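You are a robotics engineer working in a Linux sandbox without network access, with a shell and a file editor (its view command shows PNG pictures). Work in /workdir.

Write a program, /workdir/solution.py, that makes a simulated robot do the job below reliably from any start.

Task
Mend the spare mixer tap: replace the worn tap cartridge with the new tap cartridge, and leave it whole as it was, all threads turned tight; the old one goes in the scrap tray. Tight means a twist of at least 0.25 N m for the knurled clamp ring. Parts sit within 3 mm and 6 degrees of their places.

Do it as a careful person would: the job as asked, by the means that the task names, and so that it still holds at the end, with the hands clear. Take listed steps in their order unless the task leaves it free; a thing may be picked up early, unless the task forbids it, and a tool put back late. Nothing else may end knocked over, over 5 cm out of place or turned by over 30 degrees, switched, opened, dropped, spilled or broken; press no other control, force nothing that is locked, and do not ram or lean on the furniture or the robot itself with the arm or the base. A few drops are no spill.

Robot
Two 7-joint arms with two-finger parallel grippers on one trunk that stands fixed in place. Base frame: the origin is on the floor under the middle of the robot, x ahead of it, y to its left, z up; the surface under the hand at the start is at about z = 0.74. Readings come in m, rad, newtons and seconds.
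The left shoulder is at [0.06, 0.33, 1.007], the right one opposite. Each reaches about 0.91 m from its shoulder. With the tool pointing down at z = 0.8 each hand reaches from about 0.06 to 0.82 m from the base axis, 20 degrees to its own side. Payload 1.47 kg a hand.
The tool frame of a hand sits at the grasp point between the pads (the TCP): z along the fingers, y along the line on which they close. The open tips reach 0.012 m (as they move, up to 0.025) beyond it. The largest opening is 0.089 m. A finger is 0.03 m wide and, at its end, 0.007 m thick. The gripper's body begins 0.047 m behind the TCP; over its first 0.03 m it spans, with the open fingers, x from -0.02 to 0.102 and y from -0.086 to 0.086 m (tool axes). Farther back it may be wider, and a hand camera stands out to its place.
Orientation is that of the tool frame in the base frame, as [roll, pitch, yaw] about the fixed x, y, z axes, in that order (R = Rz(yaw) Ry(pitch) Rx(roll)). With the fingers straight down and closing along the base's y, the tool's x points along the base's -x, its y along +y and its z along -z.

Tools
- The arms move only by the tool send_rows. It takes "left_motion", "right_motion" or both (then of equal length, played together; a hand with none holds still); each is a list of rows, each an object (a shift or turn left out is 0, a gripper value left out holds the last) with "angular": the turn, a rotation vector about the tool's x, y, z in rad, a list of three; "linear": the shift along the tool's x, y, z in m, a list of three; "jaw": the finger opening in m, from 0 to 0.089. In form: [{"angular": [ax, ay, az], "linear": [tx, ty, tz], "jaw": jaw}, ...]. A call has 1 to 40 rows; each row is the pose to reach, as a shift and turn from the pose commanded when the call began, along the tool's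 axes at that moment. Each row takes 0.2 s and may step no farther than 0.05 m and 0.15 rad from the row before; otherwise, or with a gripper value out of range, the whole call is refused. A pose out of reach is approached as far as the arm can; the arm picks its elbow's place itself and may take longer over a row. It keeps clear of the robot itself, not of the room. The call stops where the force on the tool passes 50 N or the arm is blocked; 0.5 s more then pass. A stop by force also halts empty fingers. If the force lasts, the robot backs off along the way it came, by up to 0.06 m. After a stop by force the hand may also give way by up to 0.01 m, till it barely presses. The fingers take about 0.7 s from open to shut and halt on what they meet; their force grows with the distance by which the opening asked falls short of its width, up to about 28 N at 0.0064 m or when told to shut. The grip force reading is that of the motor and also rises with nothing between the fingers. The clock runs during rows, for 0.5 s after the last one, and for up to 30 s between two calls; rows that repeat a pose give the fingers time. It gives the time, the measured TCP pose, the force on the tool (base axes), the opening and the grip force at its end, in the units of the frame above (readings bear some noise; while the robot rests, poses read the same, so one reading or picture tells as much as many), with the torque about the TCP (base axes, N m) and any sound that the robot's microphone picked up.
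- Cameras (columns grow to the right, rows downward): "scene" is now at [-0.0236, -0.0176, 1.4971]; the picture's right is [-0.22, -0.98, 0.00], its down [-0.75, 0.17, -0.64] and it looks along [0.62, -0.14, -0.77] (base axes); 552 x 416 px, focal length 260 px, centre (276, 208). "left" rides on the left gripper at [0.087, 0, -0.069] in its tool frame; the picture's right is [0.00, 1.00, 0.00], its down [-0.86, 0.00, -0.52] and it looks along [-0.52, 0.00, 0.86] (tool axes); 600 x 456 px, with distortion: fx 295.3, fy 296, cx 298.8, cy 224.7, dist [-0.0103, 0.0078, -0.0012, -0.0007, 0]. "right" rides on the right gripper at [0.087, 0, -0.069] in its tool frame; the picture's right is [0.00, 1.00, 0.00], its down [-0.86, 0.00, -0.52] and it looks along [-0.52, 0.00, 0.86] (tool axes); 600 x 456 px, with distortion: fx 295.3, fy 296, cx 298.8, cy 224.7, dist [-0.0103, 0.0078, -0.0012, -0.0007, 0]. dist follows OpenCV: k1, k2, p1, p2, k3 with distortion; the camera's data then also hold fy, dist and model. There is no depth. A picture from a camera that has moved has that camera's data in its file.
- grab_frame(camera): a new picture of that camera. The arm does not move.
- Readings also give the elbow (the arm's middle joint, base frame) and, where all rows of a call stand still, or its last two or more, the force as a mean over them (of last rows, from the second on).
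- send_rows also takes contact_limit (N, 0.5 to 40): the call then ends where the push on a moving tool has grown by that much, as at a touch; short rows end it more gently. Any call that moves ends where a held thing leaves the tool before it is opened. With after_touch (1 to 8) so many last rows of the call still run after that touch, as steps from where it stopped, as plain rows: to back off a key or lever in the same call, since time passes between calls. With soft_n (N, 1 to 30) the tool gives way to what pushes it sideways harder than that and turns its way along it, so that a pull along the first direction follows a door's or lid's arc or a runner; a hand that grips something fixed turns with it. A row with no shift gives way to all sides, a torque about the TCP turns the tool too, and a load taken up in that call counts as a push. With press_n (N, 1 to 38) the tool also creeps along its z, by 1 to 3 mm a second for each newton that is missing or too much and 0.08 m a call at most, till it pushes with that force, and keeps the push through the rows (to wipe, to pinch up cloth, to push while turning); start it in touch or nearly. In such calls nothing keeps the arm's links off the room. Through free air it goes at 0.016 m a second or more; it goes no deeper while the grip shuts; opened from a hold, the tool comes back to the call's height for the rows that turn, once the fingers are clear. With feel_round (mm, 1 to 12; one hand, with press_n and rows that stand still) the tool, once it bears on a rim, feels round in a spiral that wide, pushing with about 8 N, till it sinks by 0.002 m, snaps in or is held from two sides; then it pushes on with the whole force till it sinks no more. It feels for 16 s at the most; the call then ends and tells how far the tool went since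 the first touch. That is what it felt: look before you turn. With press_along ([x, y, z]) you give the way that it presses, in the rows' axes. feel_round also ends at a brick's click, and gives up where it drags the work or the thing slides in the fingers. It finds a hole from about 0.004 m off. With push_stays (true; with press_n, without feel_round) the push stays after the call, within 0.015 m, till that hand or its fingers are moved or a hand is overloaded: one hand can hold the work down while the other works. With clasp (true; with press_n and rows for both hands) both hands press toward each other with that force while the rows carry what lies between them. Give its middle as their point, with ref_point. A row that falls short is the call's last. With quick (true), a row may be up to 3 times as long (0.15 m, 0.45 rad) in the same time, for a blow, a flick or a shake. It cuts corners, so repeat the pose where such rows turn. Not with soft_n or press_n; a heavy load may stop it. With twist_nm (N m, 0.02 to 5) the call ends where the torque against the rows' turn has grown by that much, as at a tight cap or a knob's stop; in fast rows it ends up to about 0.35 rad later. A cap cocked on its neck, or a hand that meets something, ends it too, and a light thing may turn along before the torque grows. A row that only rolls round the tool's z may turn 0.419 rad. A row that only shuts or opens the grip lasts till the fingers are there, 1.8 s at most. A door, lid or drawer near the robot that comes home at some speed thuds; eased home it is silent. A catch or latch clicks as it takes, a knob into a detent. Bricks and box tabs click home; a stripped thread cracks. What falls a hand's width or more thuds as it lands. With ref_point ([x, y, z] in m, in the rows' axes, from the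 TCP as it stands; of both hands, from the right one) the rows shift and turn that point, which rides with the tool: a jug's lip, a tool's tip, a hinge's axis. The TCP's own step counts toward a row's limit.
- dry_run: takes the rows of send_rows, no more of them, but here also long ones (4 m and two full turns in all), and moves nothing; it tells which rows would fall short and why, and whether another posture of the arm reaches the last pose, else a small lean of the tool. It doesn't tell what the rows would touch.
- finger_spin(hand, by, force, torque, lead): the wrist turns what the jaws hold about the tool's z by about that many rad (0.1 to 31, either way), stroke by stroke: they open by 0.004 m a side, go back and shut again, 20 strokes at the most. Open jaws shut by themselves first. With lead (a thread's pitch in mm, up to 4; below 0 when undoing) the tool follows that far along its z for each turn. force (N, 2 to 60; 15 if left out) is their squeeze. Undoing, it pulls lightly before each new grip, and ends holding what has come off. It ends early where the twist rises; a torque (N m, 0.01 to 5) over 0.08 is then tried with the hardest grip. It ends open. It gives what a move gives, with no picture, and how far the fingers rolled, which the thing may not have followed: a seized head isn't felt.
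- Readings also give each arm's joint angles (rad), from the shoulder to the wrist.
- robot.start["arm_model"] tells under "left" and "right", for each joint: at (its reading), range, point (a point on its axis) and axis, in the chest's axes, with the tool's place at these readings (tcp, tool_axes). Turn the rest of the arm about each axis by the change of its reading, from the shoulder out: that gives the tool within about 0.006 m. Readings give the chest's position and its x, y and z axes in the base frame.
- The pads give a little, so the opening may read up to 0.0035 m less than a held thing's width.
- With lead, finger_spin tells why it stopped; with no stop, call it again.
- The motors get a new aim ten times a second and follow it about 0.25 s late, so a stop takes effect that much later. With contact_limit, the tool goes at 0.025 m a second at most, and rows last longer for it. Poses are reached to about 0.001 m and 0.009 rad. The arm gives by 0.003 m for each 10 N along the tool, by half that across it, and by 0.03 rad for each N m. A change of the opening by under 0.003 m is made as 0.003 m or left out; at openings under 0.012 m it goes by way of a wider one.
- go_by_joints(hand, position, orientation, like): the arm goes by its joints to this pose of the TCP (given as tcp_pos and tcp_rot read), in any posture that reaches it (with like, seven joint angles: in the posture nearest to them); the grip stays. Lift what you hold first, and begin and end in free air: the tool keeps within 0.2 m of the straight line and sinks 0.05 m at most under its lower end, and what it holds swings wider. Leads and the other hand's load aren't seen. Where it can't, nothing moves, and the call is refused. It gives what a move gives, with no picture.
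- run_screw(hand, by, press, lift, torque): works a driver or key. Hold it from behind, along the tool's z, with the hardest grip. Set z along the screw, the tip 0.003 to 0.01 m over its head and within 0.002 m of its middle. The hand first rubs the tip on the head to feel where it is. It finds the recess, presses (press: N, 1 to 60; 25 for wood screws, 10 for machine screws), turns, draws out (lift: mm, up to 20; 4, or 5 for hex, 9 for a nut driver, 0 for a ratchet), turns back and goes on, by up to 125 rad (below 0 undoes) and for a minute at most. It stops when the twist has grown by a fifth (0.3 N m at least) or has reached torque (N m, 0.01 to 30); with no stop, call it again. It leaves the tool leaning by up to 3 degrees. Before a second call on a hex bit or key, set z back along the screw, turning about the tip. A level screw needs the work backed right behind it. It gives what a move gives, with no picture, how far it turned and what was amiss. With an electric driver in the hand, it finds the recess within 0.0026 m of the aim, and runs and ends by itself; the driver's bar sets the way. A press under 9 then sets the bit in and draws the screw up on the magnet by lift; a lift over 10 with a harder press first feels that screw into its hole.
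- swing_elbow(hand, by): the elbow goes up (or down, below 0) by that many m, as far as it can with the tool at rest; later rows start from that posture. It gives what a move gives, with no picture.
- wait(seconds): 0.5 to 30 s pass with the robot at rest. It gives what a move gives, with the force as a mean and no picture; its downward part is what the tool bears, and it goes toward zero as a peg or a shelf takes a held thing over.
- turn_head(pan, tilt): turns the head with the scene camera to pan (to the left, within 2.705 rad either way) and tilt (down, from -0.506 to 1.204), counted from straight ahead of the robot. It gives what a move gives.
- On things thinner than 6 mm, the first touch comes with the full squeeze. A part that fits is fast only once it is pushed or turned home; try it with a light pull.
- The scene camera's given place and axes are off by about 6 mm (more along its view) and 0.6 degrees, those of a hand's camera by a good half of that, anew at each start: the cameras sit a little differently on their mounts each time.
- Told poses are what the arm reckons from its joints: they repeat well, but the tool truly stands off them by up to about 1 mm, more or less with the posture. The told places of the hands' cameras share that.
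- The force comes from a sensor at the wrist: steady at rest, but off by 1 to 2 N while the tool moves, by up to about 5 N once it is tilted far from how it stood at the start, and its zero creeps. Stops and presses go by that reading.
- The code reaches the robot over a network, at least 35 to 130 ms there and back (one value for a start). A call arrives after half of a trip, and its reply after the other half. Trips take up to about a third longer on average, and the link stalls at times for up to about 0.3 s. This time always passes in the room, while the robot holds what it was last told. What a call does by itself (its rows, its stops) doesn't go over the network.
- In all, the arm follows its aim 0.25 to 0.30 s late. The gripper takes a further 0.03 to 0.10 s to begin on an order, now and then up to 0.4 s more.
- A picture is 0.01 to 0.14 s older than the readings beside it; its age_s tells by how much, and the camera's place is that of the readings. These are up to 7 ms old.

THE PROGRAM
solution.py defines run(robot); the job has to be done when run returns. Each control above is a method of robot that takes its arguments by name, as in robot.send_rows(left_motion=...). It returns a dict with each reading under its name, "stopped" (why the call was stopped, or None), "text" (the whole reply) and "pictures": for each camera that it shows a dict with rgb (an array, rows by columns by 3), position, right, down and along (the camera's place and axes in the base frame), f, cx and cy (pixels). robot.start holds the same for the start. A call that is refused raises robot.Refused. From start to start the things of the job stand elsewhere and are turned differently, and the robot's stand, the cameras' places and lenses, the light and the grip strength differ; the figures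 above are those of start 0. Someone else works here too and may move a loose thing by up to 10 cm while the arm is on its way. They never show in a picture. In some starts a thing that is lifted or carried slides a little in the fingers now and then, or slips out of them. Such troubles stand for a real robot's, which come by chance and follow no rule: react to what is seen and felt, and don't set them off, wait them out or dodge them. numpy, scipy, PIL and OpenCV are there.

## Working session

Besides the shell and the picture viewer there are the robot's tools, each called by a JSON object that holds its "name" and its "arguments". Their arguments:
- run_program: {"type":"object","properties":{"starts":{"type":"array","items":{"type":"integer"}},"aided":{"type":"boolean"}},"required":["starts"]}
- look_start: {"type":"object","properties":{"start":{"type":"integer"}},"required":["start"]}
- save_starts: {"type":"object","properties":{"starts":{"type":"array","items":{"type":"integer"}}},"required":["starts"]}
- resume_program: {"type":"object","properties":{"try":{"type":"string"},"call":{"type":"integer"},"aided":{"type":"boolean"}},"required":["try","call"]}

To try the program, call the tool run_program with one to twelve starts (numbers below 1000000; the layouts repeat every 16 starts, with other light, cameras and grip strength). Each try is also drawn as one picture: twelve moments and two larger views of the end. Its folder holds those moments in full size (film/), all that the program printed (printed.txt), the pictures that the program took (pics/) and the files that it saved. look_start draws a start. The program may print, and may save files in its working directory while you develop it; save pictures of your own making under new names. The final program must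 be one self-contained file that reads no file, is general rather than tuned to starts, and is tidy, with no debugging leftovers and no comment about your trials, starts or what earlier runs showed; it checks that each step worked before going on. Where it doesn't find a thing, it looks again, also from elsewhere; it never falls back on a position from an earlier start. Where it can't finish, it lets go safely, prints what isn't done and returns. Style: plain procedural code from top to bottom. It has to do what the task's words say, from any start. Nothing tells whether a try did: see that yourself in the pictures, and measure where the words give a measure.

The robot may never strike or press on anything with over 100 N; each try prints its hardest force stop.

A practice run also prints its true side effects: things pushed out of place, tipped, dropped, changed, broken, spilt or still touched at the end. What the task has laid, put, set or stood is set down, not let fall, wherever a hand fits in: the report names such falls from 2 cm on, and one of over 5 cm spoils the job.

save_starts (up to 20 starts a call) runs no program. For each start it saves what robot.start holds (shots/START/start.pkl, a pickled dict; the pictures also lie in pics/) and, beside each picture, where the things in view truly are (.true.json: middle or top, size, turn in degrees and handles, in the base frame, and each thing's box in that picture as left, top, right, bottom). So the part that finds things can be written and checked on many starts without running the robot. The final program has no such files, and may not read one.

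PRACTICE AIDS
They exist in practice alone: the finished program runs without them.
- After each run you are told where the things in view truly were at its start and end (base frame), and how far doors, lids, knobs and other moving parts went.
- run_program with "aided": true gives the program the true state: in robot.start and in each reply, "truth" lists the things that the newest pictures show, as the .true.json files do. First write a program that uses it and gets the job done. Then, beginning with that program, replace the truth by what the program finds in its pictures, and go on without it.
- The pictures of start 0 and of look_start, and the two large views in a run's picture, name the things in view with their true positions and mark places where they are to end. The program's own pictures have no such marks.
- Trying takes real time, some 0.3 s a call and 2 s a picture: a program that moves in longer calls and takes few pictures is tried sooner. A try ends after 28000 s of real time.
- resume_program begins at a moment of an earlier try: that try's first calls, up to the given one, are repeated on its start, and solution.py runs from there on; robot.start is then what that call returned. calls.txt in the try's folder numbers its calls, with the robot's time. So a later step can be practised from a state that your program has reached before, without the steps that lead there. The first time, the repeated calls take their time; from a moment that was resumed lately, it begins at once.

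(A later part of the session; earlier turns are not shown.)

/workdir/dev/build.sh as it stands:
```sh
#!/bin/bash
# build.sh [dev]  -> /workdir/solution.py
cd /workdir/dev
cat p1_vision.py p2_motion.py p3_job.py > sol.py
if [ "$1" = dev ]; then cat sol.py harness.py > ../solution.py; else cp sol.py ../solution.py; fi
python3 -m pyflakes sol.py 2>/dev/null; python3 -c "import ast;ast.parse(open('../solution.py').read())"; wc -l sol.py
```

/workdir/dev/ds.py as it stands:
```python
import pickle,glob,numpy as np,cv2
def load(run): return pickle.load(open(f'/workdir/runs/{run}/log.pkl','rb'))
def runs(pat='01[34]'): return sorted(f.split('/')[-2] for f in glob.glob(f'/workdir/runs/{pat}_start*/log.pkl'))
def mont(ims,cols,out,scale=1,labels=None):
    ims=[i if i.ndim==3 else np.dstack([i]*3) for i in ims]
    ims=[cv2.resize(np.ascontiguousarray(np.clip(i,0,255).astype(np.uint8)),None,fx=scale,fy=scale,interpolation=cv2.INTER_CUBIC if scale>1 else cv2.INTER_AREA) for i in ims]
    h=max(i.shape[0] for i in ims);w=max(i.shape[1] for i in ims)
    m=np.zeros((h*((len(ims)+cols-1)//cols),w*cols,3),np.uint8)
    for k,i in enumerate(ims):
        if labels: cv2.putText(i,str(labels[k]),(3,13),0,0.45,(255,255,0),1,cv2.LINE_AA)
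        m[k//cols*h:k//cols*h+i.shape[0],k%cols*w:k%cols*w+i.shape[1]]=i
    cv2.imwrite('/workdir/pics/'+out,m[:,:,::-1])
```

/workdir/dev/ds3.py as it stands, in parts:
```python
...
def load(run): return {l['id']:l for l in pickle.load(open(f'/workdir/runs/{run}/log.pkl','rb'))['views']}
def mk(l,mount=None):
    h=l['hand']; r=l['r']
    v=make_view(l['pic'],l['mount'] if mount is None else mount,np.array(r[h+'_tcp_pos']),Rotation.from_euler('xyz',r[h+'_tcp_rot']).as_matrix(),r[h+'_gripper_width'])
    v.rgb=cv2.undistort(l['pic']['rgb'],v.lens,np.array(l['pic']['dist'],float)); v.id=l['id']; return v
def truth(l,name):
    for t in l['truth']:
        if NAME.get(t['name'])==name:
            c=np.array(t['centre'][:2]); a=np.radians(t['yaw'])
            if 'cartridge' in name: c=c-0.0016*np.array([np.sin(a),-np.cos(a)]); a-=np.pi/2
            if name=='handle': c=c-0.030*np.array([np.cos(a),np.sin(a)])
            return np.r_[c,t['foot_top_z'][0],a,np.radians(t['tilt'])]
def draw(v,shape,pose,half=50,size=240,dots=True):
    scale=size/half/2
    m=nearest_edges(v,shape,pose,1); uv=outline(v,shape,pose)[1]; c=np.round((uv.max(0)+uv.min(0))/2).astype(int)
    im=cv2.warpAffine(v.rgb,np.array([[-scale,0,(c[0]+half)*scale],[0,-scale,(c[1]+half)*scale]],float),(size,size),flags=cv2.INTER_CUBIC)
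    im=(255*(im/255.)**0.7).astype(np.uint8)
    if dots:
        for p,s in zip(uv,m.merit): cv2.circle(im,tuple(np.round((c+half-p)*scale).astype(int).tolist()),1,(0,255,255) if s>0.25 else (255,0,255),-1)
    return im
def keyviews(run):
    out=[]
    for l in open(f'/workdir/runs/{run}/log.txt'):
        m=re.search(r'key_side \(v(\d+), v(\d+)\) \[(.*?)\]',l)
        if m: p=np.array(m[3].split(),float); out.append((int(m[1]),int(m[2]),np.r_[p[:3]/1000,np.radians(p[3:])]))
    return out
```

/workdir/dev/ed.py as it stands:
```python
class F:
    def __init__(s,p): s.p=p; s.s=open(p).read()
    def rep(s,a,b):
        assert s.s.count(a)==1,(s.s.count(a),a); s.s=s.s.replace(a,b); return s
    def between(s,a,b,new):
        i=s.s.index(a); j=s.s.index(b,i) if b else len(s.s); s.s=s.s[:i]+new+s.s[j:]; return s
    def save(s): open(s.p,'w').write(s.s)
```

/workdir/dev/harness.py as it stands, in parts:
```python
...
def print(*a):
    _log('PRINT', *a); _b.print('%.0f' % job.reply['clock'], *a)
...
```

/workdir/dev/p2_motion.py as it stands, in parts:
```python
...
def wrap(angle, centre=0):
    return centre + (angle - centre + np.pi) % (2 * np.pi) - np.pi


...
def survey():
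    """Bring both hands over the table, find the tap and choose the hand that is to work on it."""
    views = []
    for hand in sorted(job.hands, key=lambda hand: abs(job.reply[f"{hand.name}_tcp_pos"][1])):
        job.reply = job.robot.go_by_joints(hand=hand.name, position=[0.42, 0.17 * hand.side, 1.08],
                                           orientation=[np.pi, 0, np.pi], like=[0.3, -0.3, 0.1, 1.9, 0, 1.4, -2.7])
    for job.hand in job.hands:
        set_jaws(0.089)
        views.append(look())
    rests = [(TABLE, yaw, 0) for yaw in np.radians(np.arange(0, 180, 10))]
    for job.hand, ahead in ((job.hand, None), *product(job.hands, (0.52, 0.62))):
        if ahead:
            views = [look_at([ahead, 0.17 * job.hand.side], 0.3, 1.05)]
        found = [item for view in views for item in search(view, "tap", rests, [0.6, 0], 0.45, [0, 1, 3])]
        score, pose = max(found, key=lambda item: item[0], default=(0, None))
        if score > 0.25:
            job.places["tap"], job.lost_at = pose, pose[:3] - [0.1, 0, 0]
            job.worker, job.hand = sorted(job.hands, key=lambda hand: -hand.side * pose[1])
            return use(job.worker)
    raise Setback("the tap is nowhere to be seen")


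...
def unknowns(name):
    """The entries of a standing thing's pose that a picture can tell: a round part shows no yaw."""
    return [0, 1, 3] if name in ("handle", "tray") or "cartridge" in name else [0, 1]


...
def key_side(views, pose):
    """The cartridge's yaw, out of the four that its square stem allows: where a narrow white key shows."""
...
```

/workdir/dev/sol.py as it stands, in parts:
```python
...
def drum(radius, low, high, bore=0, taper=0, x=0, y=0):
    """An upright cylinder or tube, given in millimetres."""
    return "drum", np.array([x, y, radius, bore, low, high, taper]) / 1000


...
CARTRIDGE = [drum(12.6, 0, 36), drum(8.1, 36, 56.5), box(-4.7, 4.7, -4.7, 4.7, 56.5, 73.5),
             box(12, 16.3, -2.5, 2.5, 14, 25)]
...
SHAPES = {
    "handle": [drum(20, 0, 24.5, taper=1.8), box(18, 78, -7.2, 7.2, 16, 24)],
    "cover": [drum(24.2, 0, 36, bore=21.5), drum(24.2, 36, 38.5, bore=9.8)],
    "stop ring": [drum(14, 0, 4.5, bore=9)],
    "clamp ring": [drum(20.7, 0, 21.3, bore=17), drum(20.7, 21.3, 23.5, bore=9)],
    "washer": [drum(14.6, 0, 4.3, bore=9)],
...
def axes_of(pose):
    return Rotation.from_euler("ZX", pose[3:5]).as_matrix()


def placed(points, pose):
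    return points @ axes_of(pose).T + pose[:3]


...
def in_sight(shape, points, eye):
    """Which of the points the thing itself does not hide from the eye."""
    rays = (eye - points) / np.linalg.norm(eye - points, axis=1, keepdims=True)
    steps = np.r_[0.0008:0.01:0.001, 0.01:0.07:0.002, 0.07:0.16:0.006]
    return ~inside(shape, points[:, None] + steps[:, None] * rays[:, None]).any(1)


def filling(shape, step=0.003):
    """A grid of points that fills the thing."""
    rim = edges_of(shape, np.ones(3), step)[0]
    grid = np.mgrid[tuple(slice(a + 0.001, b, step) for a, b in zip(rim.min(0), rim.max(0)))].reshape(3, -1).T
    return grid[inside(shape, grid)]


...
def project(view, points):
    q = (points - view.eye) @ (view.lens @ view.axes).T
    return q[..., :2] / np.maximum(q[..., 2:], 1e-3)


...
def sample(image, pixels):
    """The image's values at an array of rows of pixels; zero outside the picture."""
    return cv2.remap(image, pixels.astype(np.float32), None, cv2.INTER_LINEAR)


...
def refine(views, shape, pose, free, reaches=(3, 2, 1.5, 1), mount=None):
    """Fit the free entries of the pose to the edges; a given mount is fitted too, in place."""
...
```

```bash
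cd /workdir
for s in 33 35; do awk '/take_off worn/{f=1} f' runs/016_start$s/log.txt | grep -E "key_side|locate|plan_grasp|recheck|touch_down|since|lift|PRINT|feel_top" | cut -c1-150 | head -22 | grep -vE "touch_down.* 917"; echo; done; grep -B7 -A3 "slipped" runs/016_start29/log.txt | grep -v search| cut -c1-130 | tail -12; grep -E "feel_top cover" runs/016_start29/log.txt | cut -c1-60
```

```text
439 #200   key_side (v24, v25) [582.1 118.9 740.0 285 0] -> 4.9789  
439 #200  locate new cartridge -> None [582.1 118.9 740.0 285 0]ERR [-0.7 -0.7 0.0 165 0] 
439 #200  plan_grasp new cartridge [699.6 120.0 819.0 180 0] -> (left, (1.5708, 0, 0), True)  
453 #204  recheck new cartridge -> None v26 [581.7 119.7 740.0 296 0]ERR [-1.1 0.1 0.0 176 0] 
461 #209  lift new cartridge [580.8 119.9 740.0 -64 0] -> None offset [ 1.3  0.1 84.9] 
474 #214  touch_down [700.1 118.7 903.9 -90 0] -> 0.0281  
474 #215    >> the left tool went since the first touch: [-0.0019, 0.0001, -0.0012]
509 #225  feel_top new cartridge 12 -> 0.0097  
509 #225 PRINT put_on new cartridge: it stands 9.7 mm off its height
518 #233  feel_top new cartridge -> 0.0100  
525 #237  lift new cartridge [699.6 120.0 829.0 180 0] 15 -> None offset [ 0.  -0.3 84.4] 
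536 #241  touch_down [620.1 315.0 824.4 90 0] -> -0.0005  
549 #249   key_side (v28, v29) [620.8 315.9 740.0 362 0] -> 6.3150  
549 #249  locate new cartridge -> None [620.8 315.9 740.0 362 0]ERR [-0.6 0.9 0.0 3 0] 
549 #249  plan_grasp new cartridge [699.6 120.0 819.0 180 0] -> (left, (1.5708, 0, 0), True)  
561 #253  recheck new cartridge -> None v30 [620.8 314.2 740.0 360 0]ERR [-0.6 -0.8 0.0 1 0] 
569 #258  lift new cartridge [621.0 314.5 740.0 0 0] -> None offset [-0.3  0.4 84.7] 
583 #264  touch_down [699.5 120.5 903.7 -90 -0] -> 0.0001  
601 #274  feel_top new cartridge 12 -> 0.0001  

429 #198   key_side (v25, v26) [370.5 123.7 740.0 251 0] -> 4.3869  
429 #198  locate new cartridge -> None [370.5 123.7 740.0 251 0]ERR [0.4 0.0 0.0 -166 0] 
429 #198  plan_grasp new cartridge [600.0 70.6 819.0 180 0] -> (left, (4.7124, 0, 0), True)  
438 #201  recheck new cartridge -> None v27 [371.1 123.8 740.0 243 0]ERR [0.9 0.2 0.0 -174 0] 
446 #206  lift new cartridge [371.0 124.0 740.0 -117 0] -> None offset [-0.2 -0.5 85.2] 
455 #211  touch_down [600.1 70.2 904.2 90 -0] -> 0.0111  
455 #212    >> the left tool went since the first touch: [-0.0019, 0.0016, -0.0011]
484 #221  feel_top new cartridge 12 -> 0.0102  
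484 #221 PRINT put_on new cartridge: it stands 10.2 mm off its height
492 #229  feel_top new cartridge -> 0.0098  
500 #233  lift new cartridge [600.0 70.6 828.8 180 0] 15 -> None offset [-0.1  0.2 84.9] 
511 #237  touch_down [410.3 175.5 824.9 90 -0] -> -0.0013  
524 #245   key_side (v29, v30) [411.1 174.5 740.0 361 0] -> 6.2956  
524 #245  locate new cartridge -> None [411.1 174.5 740.0 361 0]ERR [-0.3 -0.5 0.0 -0 0] 
524 #245  plan_grasp new cartridge [600.0 70.6 819.0 180 0] -> (left, (1.5708, 0, 0), True)  
536 #249  recheck new cartridge -> None v31 [411.3 174.4 740.0 361 0]ERR [-0.1 -0.5 0.0 -0 0] 
544 #254  lift new cartridge [411.2 174.9 740.0 0 0] -> None offset [ 0.8  0.6 84.7] 
558 #260  touch_down [600.1 70.3 903.7 -90 -0] -> -0.0001  
575 #270  feel_top new cartridge 12 -> -0.0001  

--
194 #99         move [600.9 -29.5 870.9 -90 0] 5  off [-0.1 0.9 -0.8 -0 -0] F [0.1, 0.6, 0.5] w 0.0616
196 #101    >> heard: pop
199 #101         move [600.1 -28.7 905.7 -90 0] 35  off [1.1 -0.6 -0.4 -0 0] F [0.0, 0.5, 0.0] w 0.0485
199 #101  lift cover [600.9 -29.5 835.0 270 0] 35 -> None offset [-0.8  0.8 35.7] 
199 #101  plan_parking cover [600.1 -28.7 870.7 -90 0] [599.9 -29.5 835.0 270 0] -> [500.0 75.5 740.0 270 0]  
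201 #102         move [601.2 -29.3 943.7 -90 0]   off [-0.5 0.6 -0.2 0 -0] F [0.1, 0.4, 0.0] w 0.0485
201 #103    >> stopped in row 4 (right hand): the held thing left the tool; the commanded pose is now the measured one
202 #103 PRINT take_off cover: it slipped out of the fingers
204 #105         move [540.8 33.8 970.0 -90 0]   off [-0.2 0.1 -0.2 0 0] F [-0.4, 0.3, 0.3] w 0.0141
206 #106         move [600.9 -29.5 969.8 -90 0]   off [0.2 -1.0 0.5 0 0] F [0.2, 0.1, 0.6] w 0.03
207 #108         move [600.9 -29.5 935.0 -90 0]   off [1.4 1.2 6.2 -0 0] F [-1.0, 0.3, 9.2] w 0.0304
189 #97  feel_top cover -> 0.0000  
210 #110  feel_top cover -> 0.0151  
224 #120  feel_top cover -> 0.0180  
238 #130  feel_top cover -> 0.0178  
253 #140  feel_top cover -> 0.0179  
```

```bash
cd /workdir; for s in 27 29 33; do grep -B3 "slipped" runs/016_start$s/log.txt | grep -E "move|>>|PRINT" | cut -c1-120; grep -A25 "slipped" runs/016_start$s/log.txt | grep -E "feel_top|locate" | head -2| cut -c1-140; done; grep -h "since the first" runs/016*/log.txt | sed -E 's/.*touch: (\[[^]]*\]).*hand\): (.{30}).*/\1 \2/' ; grep -h -E "put_on|feel_top" runs/016*/log.txt | grep feel_top | grep -E " (12|28|36) ->" | sed -E 's/.*feel_top (.*) [0-9]+ -> /\1:/' | python3 -c "
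import sys,collections,numpy as np
d=collections.defaultdict(list)
for l in sys.stdin: k,v=l.split(':'); d[k].append(round(float(v.split()[0])*1000,1))
for k,v in d.items(): print(k,sorted(v))"; ls runs/016_start29/film
```

```text
580 #261         move [484.5 -176.4 934.2 90 -0]   off [1.0 0.2 -0.1 -0 -0] F [0.9, -0.5, -0.9] w 0.0283
580 #262    >> stopped in row 8 (left hand): the held thing left the tool; the commanded pose is now the measured one
583 #262 PRINT put_on washer: it slipped out of the fingers
595 #270  feel_top washer -> -0.0049  
606 #278  locate washer -> None [678.7 -17.1 740.0 270 0]ERR [-0.3 -0.1 0.0 37 0] 
126 #62         move [499.9 -150.4 936.6 -90 -0]   off [0.6 -0.4 -0.1 -0 0] F [0.0, 0.1, 0.4] w 0.0401
126 #63    >> stopped in row 24 (right hand): the held thing left the tool; the commanded pose is now the measured one
132 #63 PRINT take_off handle: it slipped out of the fingers
201 #102         move [601.2 -29.3 943.7 -90 0]   off [-0.5 0.6 -0.2 0 -0] F [0.1, 0.4, 0.0] w 0.0485
201 #103    >> stopped in row 4 (right hand): the held thing left the tool; the commanded pose is now the measured one
202 #103 PRINT take_off cover: it slipped out of the fingers
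143 #70  feel_top handle -> -0.0103  
155 #78  locate handle -> None [502.4 -142.5 740.0 278 0]ERR [1.6 0.8 0.0 0 0] (2.3s)
186 #93         move [699.7 120.3 933.8 90 0]   off [-0.1 0.2 0.4 0 0] F [-0.2, -0.2, 0.6] w 0.0274
188 #94         move [530.0 0.1 933.8 90 0]   off [0.5 -0.3 0.2 0 -0] F [0.1, -0.7, 0.6] w 0.0274
188 #95    >> heard: thud | stopped in row 9 (left hand): the held thing left the tool; the commanded pose is now the me
190 #95 PRINT take_off stop ring: it slipped out of the fingers
203 #103  feel_top stop ring -> -0.0059  
206 #106  locate stop ring -> None [528.5 -0.4 740.0 270 0]ERR [-0.5 -0.4 0.0 1 0] 
[0.0009, 0.0018, -0.0292] it sank and bears again, or is
474 #215    >> the left tool went since the first touch: [-0.0019, 0.0001, -0.0012]
455 #212    >> the left tool went since the first touch: [-0.0019, 0.0016, -0.0011]
[-0.0005, 0.0, -0.0044] it sank and bears again, or is
[-0.0005, -0.0011, 0.0003] it sank and bears again, or is
576 #274    >> the left tool went since the first touch: [-0.0001, 0.0002, -0.0018]
[-0.0013, -0.0007, 0.0003] it sank and bears again, or is
[-0.0035, -0.0015, 0.0005] it sank and bears again, or is
[-0.0008, 0.0001, 0.0001] it sank and bears again, or is
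new cartridge [-0.1, -0.1, -0.1, -0.1, -0.1, 0.1, 0.1, 0.1, 0.2, 0.2, 0.3, 9.7, 10.2]
washer [-0.6, -0.6, -0.6, -0.5, -0.5, -0.4, -0.4, -0.4, -0.3, -0.3, -0.2]
clamp ring [-0.6, -0.5, -0.5, -0.4, -0.3, -0.3, -0.1, -0.1, 0.0, 0.0, 0.1]
stop ring [-0.6, -0.3, -0.3, -0.3, -0.3, -0.2, -0.2, -0.2, -0.2, -0.2, 0.3]
cover [-0.6, -0.6, -0.3, -0.3, -0.2, -0.2, -0.2, 0.0, 0.0, 0.1, 0.2]
handle [-0.8, -0.6, -0.5, -0.5, -0.5, -0.5, -0.4, -0.4, -0.4, -0.4, -0.3]
00_0s.png
01_32s.png
02_43s.png
03_64s.png
04_85s.png
05_99s.png
06_124s.png
07_139s.png
08_171s.png
09_206s.png
10_229s.png
11_266s.png
```

```bash
cd /workdir/dev; python3 - <<'E'
from ds3 import *
ims=[];lab=[]
for run in ('016_start33','016_start35'):
    L=load(run); a,b,p=keyviews(run)[1]
    for i in (a,b):
        v=mk(L[i]); ims.append(draw(v,CARTRIDGE,p,35,200,False)); lab.append(f'{run[4:]} v{i}')
        v.rgb=np.dstack([v.colour['silver']*255]*3).astype(np.uint8); ims.append(draw(v,CARTRIDGE,p,35,200,True)); lab.append('')
L=load('016_start29'); l=L[max(L)]
ims.append(cv2.resize(cv2.imread('../runs/016_start29/film/09_206s.png')[:,:,::-1],None,fx=0.5,fy=0.5)[:200,:200]); lab.append('')
mont(ims[:8],4,'a.png',1,lab)
E
```

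```text
(no output)
```

View /workdir/pics/a.png

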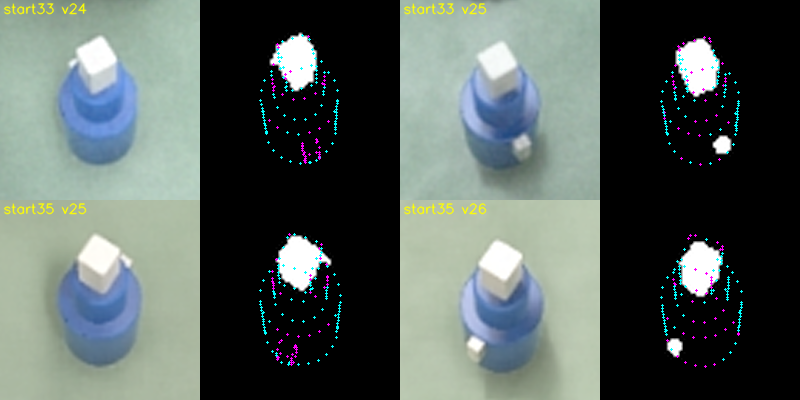

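```bash
cd /workdir/dev; python3 - <<'E'
from ed import F
f=F('p2_motion.py')
f.between('def key_side','def locate','''def key_side(views, pose):
    """The standing cartridge's pose, turned to where its narrow white key shows."""
    key = filling(CARTRIDGE[3:], 0.001)
    key, body = key[key[:, 0] > 0.0135][::5], CARTRIDGE[:2] + [drum(8.5, 56, 76)]
    trials = [np.r_[pose[:3], yaw, 0] for yaw in np.radians(np.arange(0, 360, 5))]
    votes = 0
    for view in views:
        white = np.array([np.mean(in_sight(body, key, axes_of(trial).T @ (view.eye - pose[:3]))
                                  * sample(view.colour["silver"], project(view, placed(key, trial))[None]))
                          for trial in trials])
        votes += np.maximum(white - np.roll(white, 7) - np.roll(white, -7), 0)
    return trials[np.argmax(votes)]


''')
f.between('            tries = [refine','            if np.mean([likeness','''            pose = refine(views, SHAPES[name], pose, unknowns(name))
            if name == "new cartridge":
                pose = key_side(views, pose)
''')
f.save()
E
./build.sh dev; python3 - <<'E'
from ds3 import *
import inspect,sol
src=inspect.getsource(sol.key_side).replace('return trials[np.argmax(votes)]','i=np.argmax(votes); return trials[i],votes[i],np.roll(votes,-i)[9:-8].max()'); exec(src)
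out=[]
for run in sorted(r.split('/')[-2] for r in glob.glob('../runs/01[56]*/log.pkl')):
    L=load(run)
    for a,b,p in keyviews(run)[:3]:
        views=[mk(L[a]),mk(L[b])]; t=truth(L[a],'new cartridge')
        if t is None: continue
        q,s,s2=key_side(views,p); q2=refine(views,CARTRIDGE,q,[0,1,3],(1.5,1,1))
        e=[np.degrees(wrap(x[3]-t[3])) for x in (q,q2)]
        hv=[]
        if b+1 in L and L[b+1]['r'][L[b+1]['hand']+'_tcp_pos'][2]<0.9 and L[b+1]['hand']==L[b]['hand']:
            v=mk(L[b+1]); q3=refine([v],CARTRIDGE,refine([v],CARTRIDGE,q,[0,1]),[0,1,3],(1.5,1)); hv=[np.degrees(wrap(q3[3]-t[3]))]
        out.append('%s:%s %.2f/%.2f'%(run[-2:],np.round(e+hv).astype(int).tolist(),s,s2))
print(' | '.join(out))
E
```

```text
953 sol.py
32:[3, -1] 0.89/0.00 | 32:[8, -1, 0] 0.67/0.00 | t5:[-2, -3] 1.25/0.00 | t5:[-7, -3] 1.07/0.00 | t5:[-17, -4] 0.79/0.00 | t7:[-13, -6] 0.98/0.11 | t7:[-3, -3, 5] 1.17/0.00 | t9:[0, -1] 0.39/0.00 | t9:[0, 0, 0] 0.20/0.00 | t9:[0, -1, 0] 0.23/0.00 | 21:[-17, -20] 0.95/0.00 | 21:[8, -1] 0.92/0.18 | 21:[14, 14, 6] 1.00/0.00 | 23:[-3, -4] 1.00/0.00 | 23:[12, 3, 3] 0.98/0.11 | 25:[-5, -2] 0.41/0.00 | 25:[0, 0, -2] 0.44/0.00 | 27:[12, -2] 0.03/0.00 | 27:[7, -6] 0.01/0.00 | 27:[4, -2, 0] 0.68/0.00 | 29:[-13, -2] 0.73/0.00 | 33:[5, 0] 0.86/0.00 | 33:[5, -3, -4] 0.86/0.00 | 33:[6, 4, 1] 0.86/0.00 | 34:[-14, -6] 0.94/0.00 | 34:[-14, -3, -2] 0.96/0.00 | 35:[-7, -1] 0.22/0.00 | 35:[-7, 0, 4] 0.95/0.00 | 35:[-11, -2, -1] 0.42/0.00 | 36:[-16, -17] 0.93/0.00 | 36:[-11, -4, -4] 0.91/0.00 | 38:[-14, -3] 0.97/0.00 | 38:[-19, -9, -6] 0.94/0.00 | 40:[13, 15] 0.81/0.00 | 40:[13, 6, 4] 0.95/0.00 | 42:[-8, -4] 0.92/0.00 | 42:[-8, 1, -8] 0.90/0.00
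```

```bash
cd /workdir; ls; ls dev; cat dev/build.sh; wc -l dev/p*.py; cat dev/p1_vision.py
```

```text
dev
pics
runs
shots
solution.py
start0
summ.py
aided1.py
build.sh
crop.py
ds.py
ds2.py
ds3.py
ed.py
harness.py
lib0.py
mont.py
mounts.pkl
p1_vision.py
p2_motion.py
p3_job.py
slides.py
sol.py
t1.py
t2.py
t3.py
t4.py
t5.py
t6.py
t7.out
t7.py
t8.py
t9.py
vis0.py
vis1.py
#!/bin/bash
# build.sh [dev]  -> /workdir/solution.py
cd /workdir/dev
cat p1_vision.py p2_motion.py p3_job.py > sol.py
if [ "$1" = dev ]; then cat sol.py harness.py > ../solution.py; else cp sol.py ../solution.py; fi
python3 -m pyflakes sol.py 2>/dev/null; python3 -c "import ast;ast.parse(open('../solution.py').read())"; wc -l sol.py
  348 dev/p1_vision.py
  331 dev/p2_motion.py
  274 dev/p3_job.py
  953 total
"""Replace the cartridge of the spare mixer tap.

The hand cameras find each thing by fitting the outline of a simple solid model to the picture.
One hand takes the parts off and parks them on the table, swaps the cartridge and puts the parts
back in reverse order. Every step is checked by sight or touch and repeated where it failed.

Lengths are in metres and angles in radians, except where a table says millimetres.
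The pose of a thing is [x, y, z, yaw, roll] of the middle of its foot; roll is 0 when it stands.
"""
from itertools import product
from types import SimpleNamespace

import cv2
import numpy as np
from scipy.optimize import least_squares
from scipy.spatial import cKDTree
from scipy.spatial.transform import Rotation

TABLE = 0.74
QUARTER = np.pi / 2


# ---------------------------------------------------------------- models

def drum(radius, low, high, bore=0, taper=0, x=0, y=0):
    """An upright cylinder or tube, given in millimetres."""
    return "drum", np.array([x, y, radius, bore, low, high, taper]) / 1000


def box(x0, x1, y0, y1, z0, z1):
    """A block, given in millimetres."""
    return "box", np.array([x0, y0, z0, x1, y1, z1]) / 1000


def raised(shape, height):
    """The same solids, higher up."""
    return [(kind, a + height * np.array([0, 0, 1, 0, 0, 1] if kind == "box" else [0, 0, 0, 0, 1, 1, 0]))
            for kind, a in shape]


CARTRIDGE = [drum(12.6, 0, 36), drum(8.1, 36, 56.5), box(-4.7, 4.7, -4.7, 4.7, 56.5, 73.5),
             box(12, 16.3, -2.5, 2.5, 14, 25)]
PLATE = [box(-60.2, 60.2, -40.5, 40.5, 0, 22.7), box(-85, -60, -40.5, 40.5, 0, 1.5),
         box(60, 85, -40.5, 40.5, 0, 1.5)]
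RIVETS = [drum(4.5, 1.5, 3.8, x=x, y=y) for x in (-73.6, 73.6) for y in (-26.3, 26.3)]
SHAPES = {
    "handle": [drum(20, 0, 24.5, taper=1.8), box(18, 78, -7.2, 7.2, 16, 24)],
    "cover": [drum(24.2, 0, 36, bore=21.5), drum(24.2, 36, 38.5, bore=9.8)],
    "stop ring": [drum(14, 0, 4.5, bore=9)],
    "clamp ring": [drum(20.7, 0, 21.3, bore=17), drum(20.7, 21.3, 23.5, bore=9)],
    "washer": [drum(14.6, 0, 4.3, bore=9)],
    "worn cartridge": CARTRIDGE,
    "new cartridge": CARTRIDGE,
    "tray": [box(-45, 45, -45, 45, 0, 22)],
    "tap": PLATE + RIVETS + [drum(28.3, 22.7, 28), drum(23.1, 28, 95)],
}
BULKS = {
    **SHAPES,
    "tap": PLATE + [drum(25, 0, 134), drum(8, 134, 160), box(20, 70, -9, 9, 48, 83), box(70, 128, -9, 9, 65, 97),
                    drum(9, 58, 85, x=138)],
    "tray": [box(-45, 45, -45, 45, 0, 4), box(-45, -41, -45, 45, 0, 22), box(41, 45, -45, 45, 0, 22),
             box(-45, 45, -45, -41, 0, 22), box(-45, 45, 41, 45, 0, 22)],
}

# width: what the jaws meet. hold: how far above the foot the finger tips grip. seat and top: the heights
# of foot and top on the tap. span: the opening with which the finger tips land on that top.
PARTS = {
    "handle": SimpleNamespace(width=0.040, hold=0.005, seat=0.874, top=0.901, span=0.020),
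    "cover": SimpleNamespace(width=0.048, hold=0.013, seat=0.835, top=0.874, span=0.030),
    "stop ring": SimpleNamespace(width=0.027, hold=0.001, seat=0.863, top=0.869, span=0.021),
    "clamp ring": SimpleNamespace(width=0.041, hold=0.004, seat=0.839, top=0.863, span=0.031),
    "washer": SimpleNamespace(width=0.0285, hold=0.001, seat=0.855, top=0.860, span=0.021),
    "worn cartridge": SimpleNamespace(width=0.009, hold=0.060, seat=0.819, top=0.893, span=0.0),
    "new cartridge": SimpleNamespace(width=0.009, hold=0.060, seat=0.819, top=0.893, span=0.0),
}

# Ranges of log(red / green), log(blue / green) and log(brightness), counted from the table's.
COLOURS = {
    "table": [(-0.10, 0.07), (-0.12, 0.08), (-1.3, 1.0)],
    "silver": [(0.08, 0.30), (0.04, 0.26), (-0.6, 2.0)],
    "black": [(0.06, 0.28), (0.04, 0.26), (-3.0, -0.15)],
    "red": [(0.42, 2.0), (-0.12, 0.26), (-3.0, 2.0)],
    "yellow": [(0.08, 0.60), (-3.0, -0.2), (-3.0, 2.0)],
    "glare": [(0.05, 0.30), (-0.3, 0.2), (0.4, 2.0)],
    "brown": [(0.21, 0.55), (-0.45, 0.03), (-3.0, 0.2)],
    "blue": [(-1.0, -0.06), (0.38, 2.0), (-3.0, 2.0)],
    "slate": [(-0.14, 0.10), (0.20, 0.44), (-1.5, 0.3)],
}
PAINT = {"handle": ["black"], "cover": ["silver"], "stop ring": ["red"], "clamp ring": ["yellow", "glare"],
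         "washer": ["silver"], "worn cartridge": ["brown"], "new cartridge": ["blue"], "tray": ["yellow"],
         "tap": ["slate"]}


def axes_of(pose):
    return Rotation.from_euler("ZX", pose[3:5]).as_matrix()


def placed(points, pose):
    return points @ axes_of(pose).T + pose[:3]


def inside(shape, points, margin=-0.0003):
    """Which of the points, given in the thing's own frame, lie within it."""
    hit = np.zeros(points.shape[:-1], bool)
    for kind, a in shape:
        if kind == "box":
            hit |= ((points > a[:3] - margin) & (points < a[3:] + margin)).all(-1)
        else:
            r, z = np.hypot(points[..., 0] - a[0], points[..., 1] - a[1]), points[..., 2]
            wall = (r < a[2] - a[6] * (z - a[4]) / (a[5] - a[4]) + margin) & ((r > a[3] - margin) | (a[3] == 0))
            hit |= wall & (z > a[4] - margin) & (z < a[5] + margin)
    return hit


def edges_of(shape, eye, step):
    """Points along the edges and the flanks that could show from the eye, and their tangents."""
    points, tangents = [], []

    def line(a, b):
        n = int(np.linalg.norm(b - a) / step) + 1
        points.append(a + (np.arange(n)[:, None] + 0.5) / n * (b - a))
        tangents.append(np.tile((b - a) / np.linalg.norm(b - a), (n, 1)))

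    for kind, a in shape:
        if kind == "box":
            for k, i, j in ((0, 1, 2), (1, 2, 0), (2, 0, 1)):
                for di, dj in ((0, 0), (0, 3), (3, 0), (3, 3)):
                    ends = np.array([a[:3], a[3:]])
                    ends[:, i], ends[:, j] = a[i + di], a[j + dj]
                    line(*ends)
            continue
        for r, z in ((a[2], a[4]), (a[2] - a[6], a[5]), (a[3], a[4]), (a[3], a[5])):
            t = np.linspace(0, 2 * np.pi, int(2 * np.pi * r / step), endpoint=False)
            points.append(np.c_[a[0] + r * np.cos(t), a[1] + r * np.sin(t), 0 * t + z])
            tangents.append(np.c_[-np.sin(t), np.cos(t), 0 * t])
        to_eye = eye[:2] - a[:2]
        for side in (-1, 1):
            t = np.arctan2(to_eye[1], to_eye[0]) + side * np.arccos(a[2] / max(a[2], np.linalg.norm(to_eye)))
            out = np.array([np.cos(t), np.sin(t)])
            line(np.r_[a[:2] + a[2] * out, a[4]], np.r_[a[:2] + (a[2] - a[6]) * out, a[5]])
    return np.vstack(points), np.vstack(tangents)


def in_sight(shape, points, eye):
    """Which of the points the thing itself does not hide from the eye."""
    rays = (eye - points) / np.linalg.norm(eye - points, axis=1, keepdims=True)
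    steps = np.r_[0.0008:0.01:0.001, 0.01:0.07:0.002, 0.07:0.16:0.006]
    return ~inside(shape, points[:, None] + steps[:, None] * rays[:, None]).any(1)


def filling(shape, step=0.003):
    """A grid of points that fills the thing."""
    rim = edges_of(shape, np.ones(3), step)[0]
    grid = np.mgrid[tuple(slice(a + 0.001, b, step) for a, b in zip(rim.min(0), rim.max(0)))].reshape(3, -1).T
    return grid[inside(shape, grid)]


def tip_reach(opening):
    """How far the finger tips reach beyond the TCP; they swing on an arc."""
    return np.sqrt(0.055 ** 2 - (opening / 2 - 0.0089) ** 2) - 0.030


def finger_blocks(opening):
    y, z = opening * 500, tip_reach(opening) * 1000
    steps = ((8, 16, 0), (12, 41, 16), (23, 50, 41), (42, 65, 50))
    return [box(-16, 16, *sorted((side * y, side * (y + thick))), z - far, z - near)
            for side in (-1, 1) for thick, far, near in steps]


# ---------------------------------------------------------------- pictures

def set_mount(view, mount):
    """Correct the camera's told place by a shift and a turn in its own axes."""
    position, axes = view.told
    view.eye = position + axes.T @ mount[:3]
    view.axes = Rotation.from_rotvec(mount[3:]).as_matrix().T @ axes


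def project(view, points):
    q = (points - view.eye) @ (view.lens @ view.axes).T
    return q[..., :2] / np.maximum(q[..., 2:], 1e-3)


def unproject(view, pixels, z):
    rays = np.c_[pixels, np.ones(len(pixels))] @ np.linalg.inv(view.lens @ view.axes).T
    return view.eye + rays * (z - view.eye[2]) / np.minimum(rays[:, 2:], -1e-3)


def sample(image, pixels):
    """The image's values at an array of rows of pixels; zero outside the picture."""
    return cv2.remap(image, pixels.astype(np.float32), None, cv2.INTER_LINEAR)


def make_view(picture, mount, tcp, tool_axes, opening):
    """A hand camera's picture, prepared for fitting: its colours, its edges, what the fingers hide."""
    lens = np.array([[picture["f"], 0, picture["cx"]], [0, picture["fy"], picture["cy"]], [0, 0, 1.0]])
    told = np.array(picture["position"]), np.array([picture[k] for k in ("right", "down", "along")])
    view = SimpleNamespace(lens=lens, told=told)
    set_mount(view, mount)
    rgb = cv2.undistort(picture["rgb"], lens, np.array(picture["dist"], float))
    log = np.log(cv2.GaussianBlur(rgb.astype(np.float32), (0, 0), 0.9) + 12)

    view.clear = np.zeros(log.shape[:2], np.float32)
    view.clear[6:-6, 6:-6] = 1
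    for block in finger_blocks(opening):
        corners = project(view, edges_of([block], np.ones(3), 0.002)[0] @ tool_axes.T + tcp)
        cv2.fillConvexPoly(view.clear, cv2.convexHull(corners.astype(np.int32)), 0)
    view.clear = cv2.erode(view.clear, np.ones((5, 5)))

    tint = np.dstack([log[..., 0] - log[..., 1], log[..., 2] - log[..., 1], log.mean(2)])
    green = (tint[..., 0] + tint[..., 1] < -0.17) & (np.abs(tint[..., 0] - tint[..., 1]) < 0.25)
    if green.any():
        tint = tint - np.median(tint[green], axis=0)
    view.colour = {name: view.clear * ((tint > np.array(span)[:, 0]) & (tint < np.array(span)[:, 1])).all(2)
                   for name, span in COLOURS.items()}

    mix = log - 0.6 * log.mean(2, keepdims=True)
    gx, gy = (cv2.Sobel(mix, -1, *order) * view.clear[..., None] / 8 for order in ((1, 0), (0, 1)))
    view.slope = gx, gy
    grain = np.dstack([(gx * gx - gy * gy).sum(2), 2 * (gx * gy).sum(2)])
    view.grain = cv2.GaussianBlur(grain / ((gx * gx + gy * gy).sum(2, keepdims=True) + 0.025 ** 2), (0, 0), 1.0)
    return view


def paint_mask(view, name):
    return np.max([view.colour[colour] for colour in PAINT[name]], axis=0)


def outline(view, shape, pose):
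    """The visible edge points of a thing: in its own frame, in the picture, and their normals there."""
    axes = axes_of(pose)
    eye = axes.T @ (view.eye - pose[:3])
    points, tangents = edges_of(shape, eye, np.clip(np.linalg.norm(eye) / 90, 0.0015, 0.005))
    seen = in_sight(shape, points, eye)
    points, tangents = points[seen], tangents[seen]
    pixels = project(view, points @ axes.T + pose[:3])
    along = project(view, (points + 0.001 * tangents) @ axes.T + pose[:3]) - pixels
    along /= np.linalg.norm(along, axis=1, keepdims=True) + 1e-9
    return points, pixels, along[:, ::-1] * [-1, 1]


def nearest_edges(view, shape, pose, reach):
    """For each visible model point, the picture's edge within about reach pixels and how clear it is."""
    points, pixels, normals = outline(view, shape, pose)
    offsets = np.arange(-2 * reach - 1, 2 * reach + 1.01, 0.25)
    spots = pixels[:, None] + offsets[:, None] * normals[:, None]
    gx, gy = (sample(slope, spots) for slope in view.slope)
    nx, ny = normals[:, None, :1], normals[:, None, 1:]
    across = cv2.GaussianBlur(np.linalg.norm(gx * nx + gy * ny, axis=2), (7, 1), 1.5)
    net = np.maximum(across - np.linalg.norm(gx * ny - gy * nx, axis=2), 0)
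    peak = (across >= np.roll(across, 1, 1)) & (across > np.roll(across, -1, 1))
    strength = peak * net / (net + 0.02)
    merit = strength * np.exp(-0.5 * (offsets / reach) ** 2)
    best = np.arange(len(points)), merit.argmax(1)
    return SimpleNamespace(points=points, normals=normals, edges=spots[best], weight=strength[best],
                           merit=merit[best], clear=sample(view.clear, pixels[None])[0])


def edge_score(views, shape, pose):
    """From 0 to 1: how well the pictures' edges bear out the pose."""
    found = [nearest_edges(view, shape, pose, 1) for view in views]
    clear = np.concatenate([f.clear for f in found])
    return np.concatenate([f.merit for f in found]).sum() / max(clear.sum(), 0.7 * len(clear))


def refine(views, shape, pose, free, reaches=(3, 2, 1.5, 1), mount=None):
    """Fit the free entries of the pose to the edges; a given mount is fitted too, in place."""
    pose, n = np.array(pose, float), len(free)
    first_mount, spread = np.copy(mount), np.repeat([0.0015, 0.003], 3)

    def misfit(values):
        trial = pose.copy()
        trial[free] = values[:n]
        axes = axes_of(trial)
        errors = [(values[:n] - pose[free]) * 10]
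        if mount is not None:
            errors.append((values[n:] - first_mount) / spread)
        for view, f in zip(views, found):
            if mount is not None:
                set_mount(view, values[n:])
            errors.append(((project(view, f.points @ axes.T + trial[:3]) - f.edges) * f.normals).sum(1) * f.weight)
        return np.concatenate(errors)

    for reach in reaches:
        found = [nearest_edges(view, shape, pose, reach) for view in views]
        start = np.r_[pose[free], [] if mount is None else mount]
        values = least_squares(misfit, start, loss="cauchy", f_scale=0.3 * reach, x_scale="jac").x
        misfit(values)
        pose[free] = values[:n]
        if mount is not None:
            mount[:] = values[n:]
    return pose


def painted_points(name):
    """Points of a thing that show its colour from any side; a chrome wall only mirrors the table."""
    points = filling(SHAPES[name][-1:] if name == "cover" else SHAPES[name][:1])
    return points[::len(points) // 60 + 1]


def likeness(view, name, pose, ground=None):
    """From 0 to 1: how well edges, colour and the colour of the ground around bear out the pose."""
    shape, axes = SHAPES[name], axes_of(pose)
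    fill = sample(paint_mask(view, name), project(view, painted_points(name) @ axes.T + pose[:3])[None]).mean()
    score = edge_score([view], shape, pose) * min(0.2 + 1.3 * fill, 1)
    if ground:
        step = 0.003 if name in ("tap", "tray") else 0.0015
        pixels = project(view, filling(shape, step) @ axes.T + pose[:3]).round().astype(int)
        blank = np.ones(view.clear.shape, np.uint8)
        blank[np.clip(pixels[:, 1], 0, len(blank) - 1), np.clip(pixels[:, 0], 0, blank.shape[1] - 1)] = 0
        gap = cv2.distanceTransform(blank, cv2.DIST_L2, 3) * np.linalg.norm(pose[:3] - view.eye) / view.lens[0, 0]
        band = (gap > 0.0035) & (gap < 0.009) & (view.clear > 0)
        open_ground = np.maximum(view.colour[ground], view.colour["table"])[band].sum() / max(band.sum(), 1)
        score *= min(1.25 * open_ground, 1)
    return score


def search(view, name, rests, centre, radius, free, ground="table"):
    """The likeliest poses of a thing within the radius, best first. rests: its possible (z, yaw, roll)."""
    shape, mask, body = SHAPES[name], paint_mask(view, name), painted_points(name)
    middle, span, tile = body.mean(0), np.ptp(body, axis=0).max(), 40
    shifts = np.mgrid[-tile // 2:tile // 2:2, -tile // 2:tile // 2:2].reshape(2, -1).T
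    found = []
    for pixel in np.mgrid[tile // 2:mask.shape[1]:tile, tile // 2:mask.shape[0]:tile].reshape(2, -1).T:
        spot = unproject(view, pixel[None], rests[0][0])[0]
        scale = np.linalg.norm(spot - view.eye) / view.lens[0, 0]
        size = int(span / scale / 2) + tile // 2
        around = mask[max(pixel[1] - size, 0):pixel[1] + size, max(pixel[0] - size, 0):pixel[0] + size]
        if np.linalg.norm(spot[:2] - centre) > radius + 0.06 + tile * scale or around.sum() * scale ** 2 < 1e-4:
            continue
        for z, yaw, roll in rests:
            axes = axes_of([0, 0, 0, yaw, roll])
            places = unproject(view, pixel + shifts, z + (axes @ middle)[2]) - axes @ middle
            pose = np.r_[places[len(shifts) // 2 + tile // 4], yaw, roll]
            fill = sample(mask, project(view, body @ axes.T + pose[:3]) + shifts[:, None]).mean(1)
            hopeful = np.flatnonzero((fill > 0.2) & (np.linalg.norm(places[:, :2] - centre, axis=1) < radius))
            if len(hopeful):
                _, pixels, n = outline(view, shape, pose)
                facing = np.c_[n[:, 0] ** 2 - n[:, 1] ** 2, 2 * n[:, 0] * n[:, 1]]
                score = (sample(view.grain, pixels + shifts[hopeful, None]) * facing).sum(2).mean(1)
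                score *= np.minimum(0.4 + fill[hopeful], 1)
                found.append((score.max(), np.r_[places[hopeful[score.argmax()]], yaw, roll]))
    kept = []
    for _, pose in sorted(found, key=lambda item: -item[0]):
        if len(kept) < 12 and sum(np.linalg.norm(pose[:2] - other[:2]) < 0.05 for other in kept) < 4:
            kept.append(pose)
    kept = [refine([view], shape, pose, free) for pose in kept]
    return sorted(((likeness(view, name, pose, ground), pose) for pose in kept), key=lambda item: -item[0])
```

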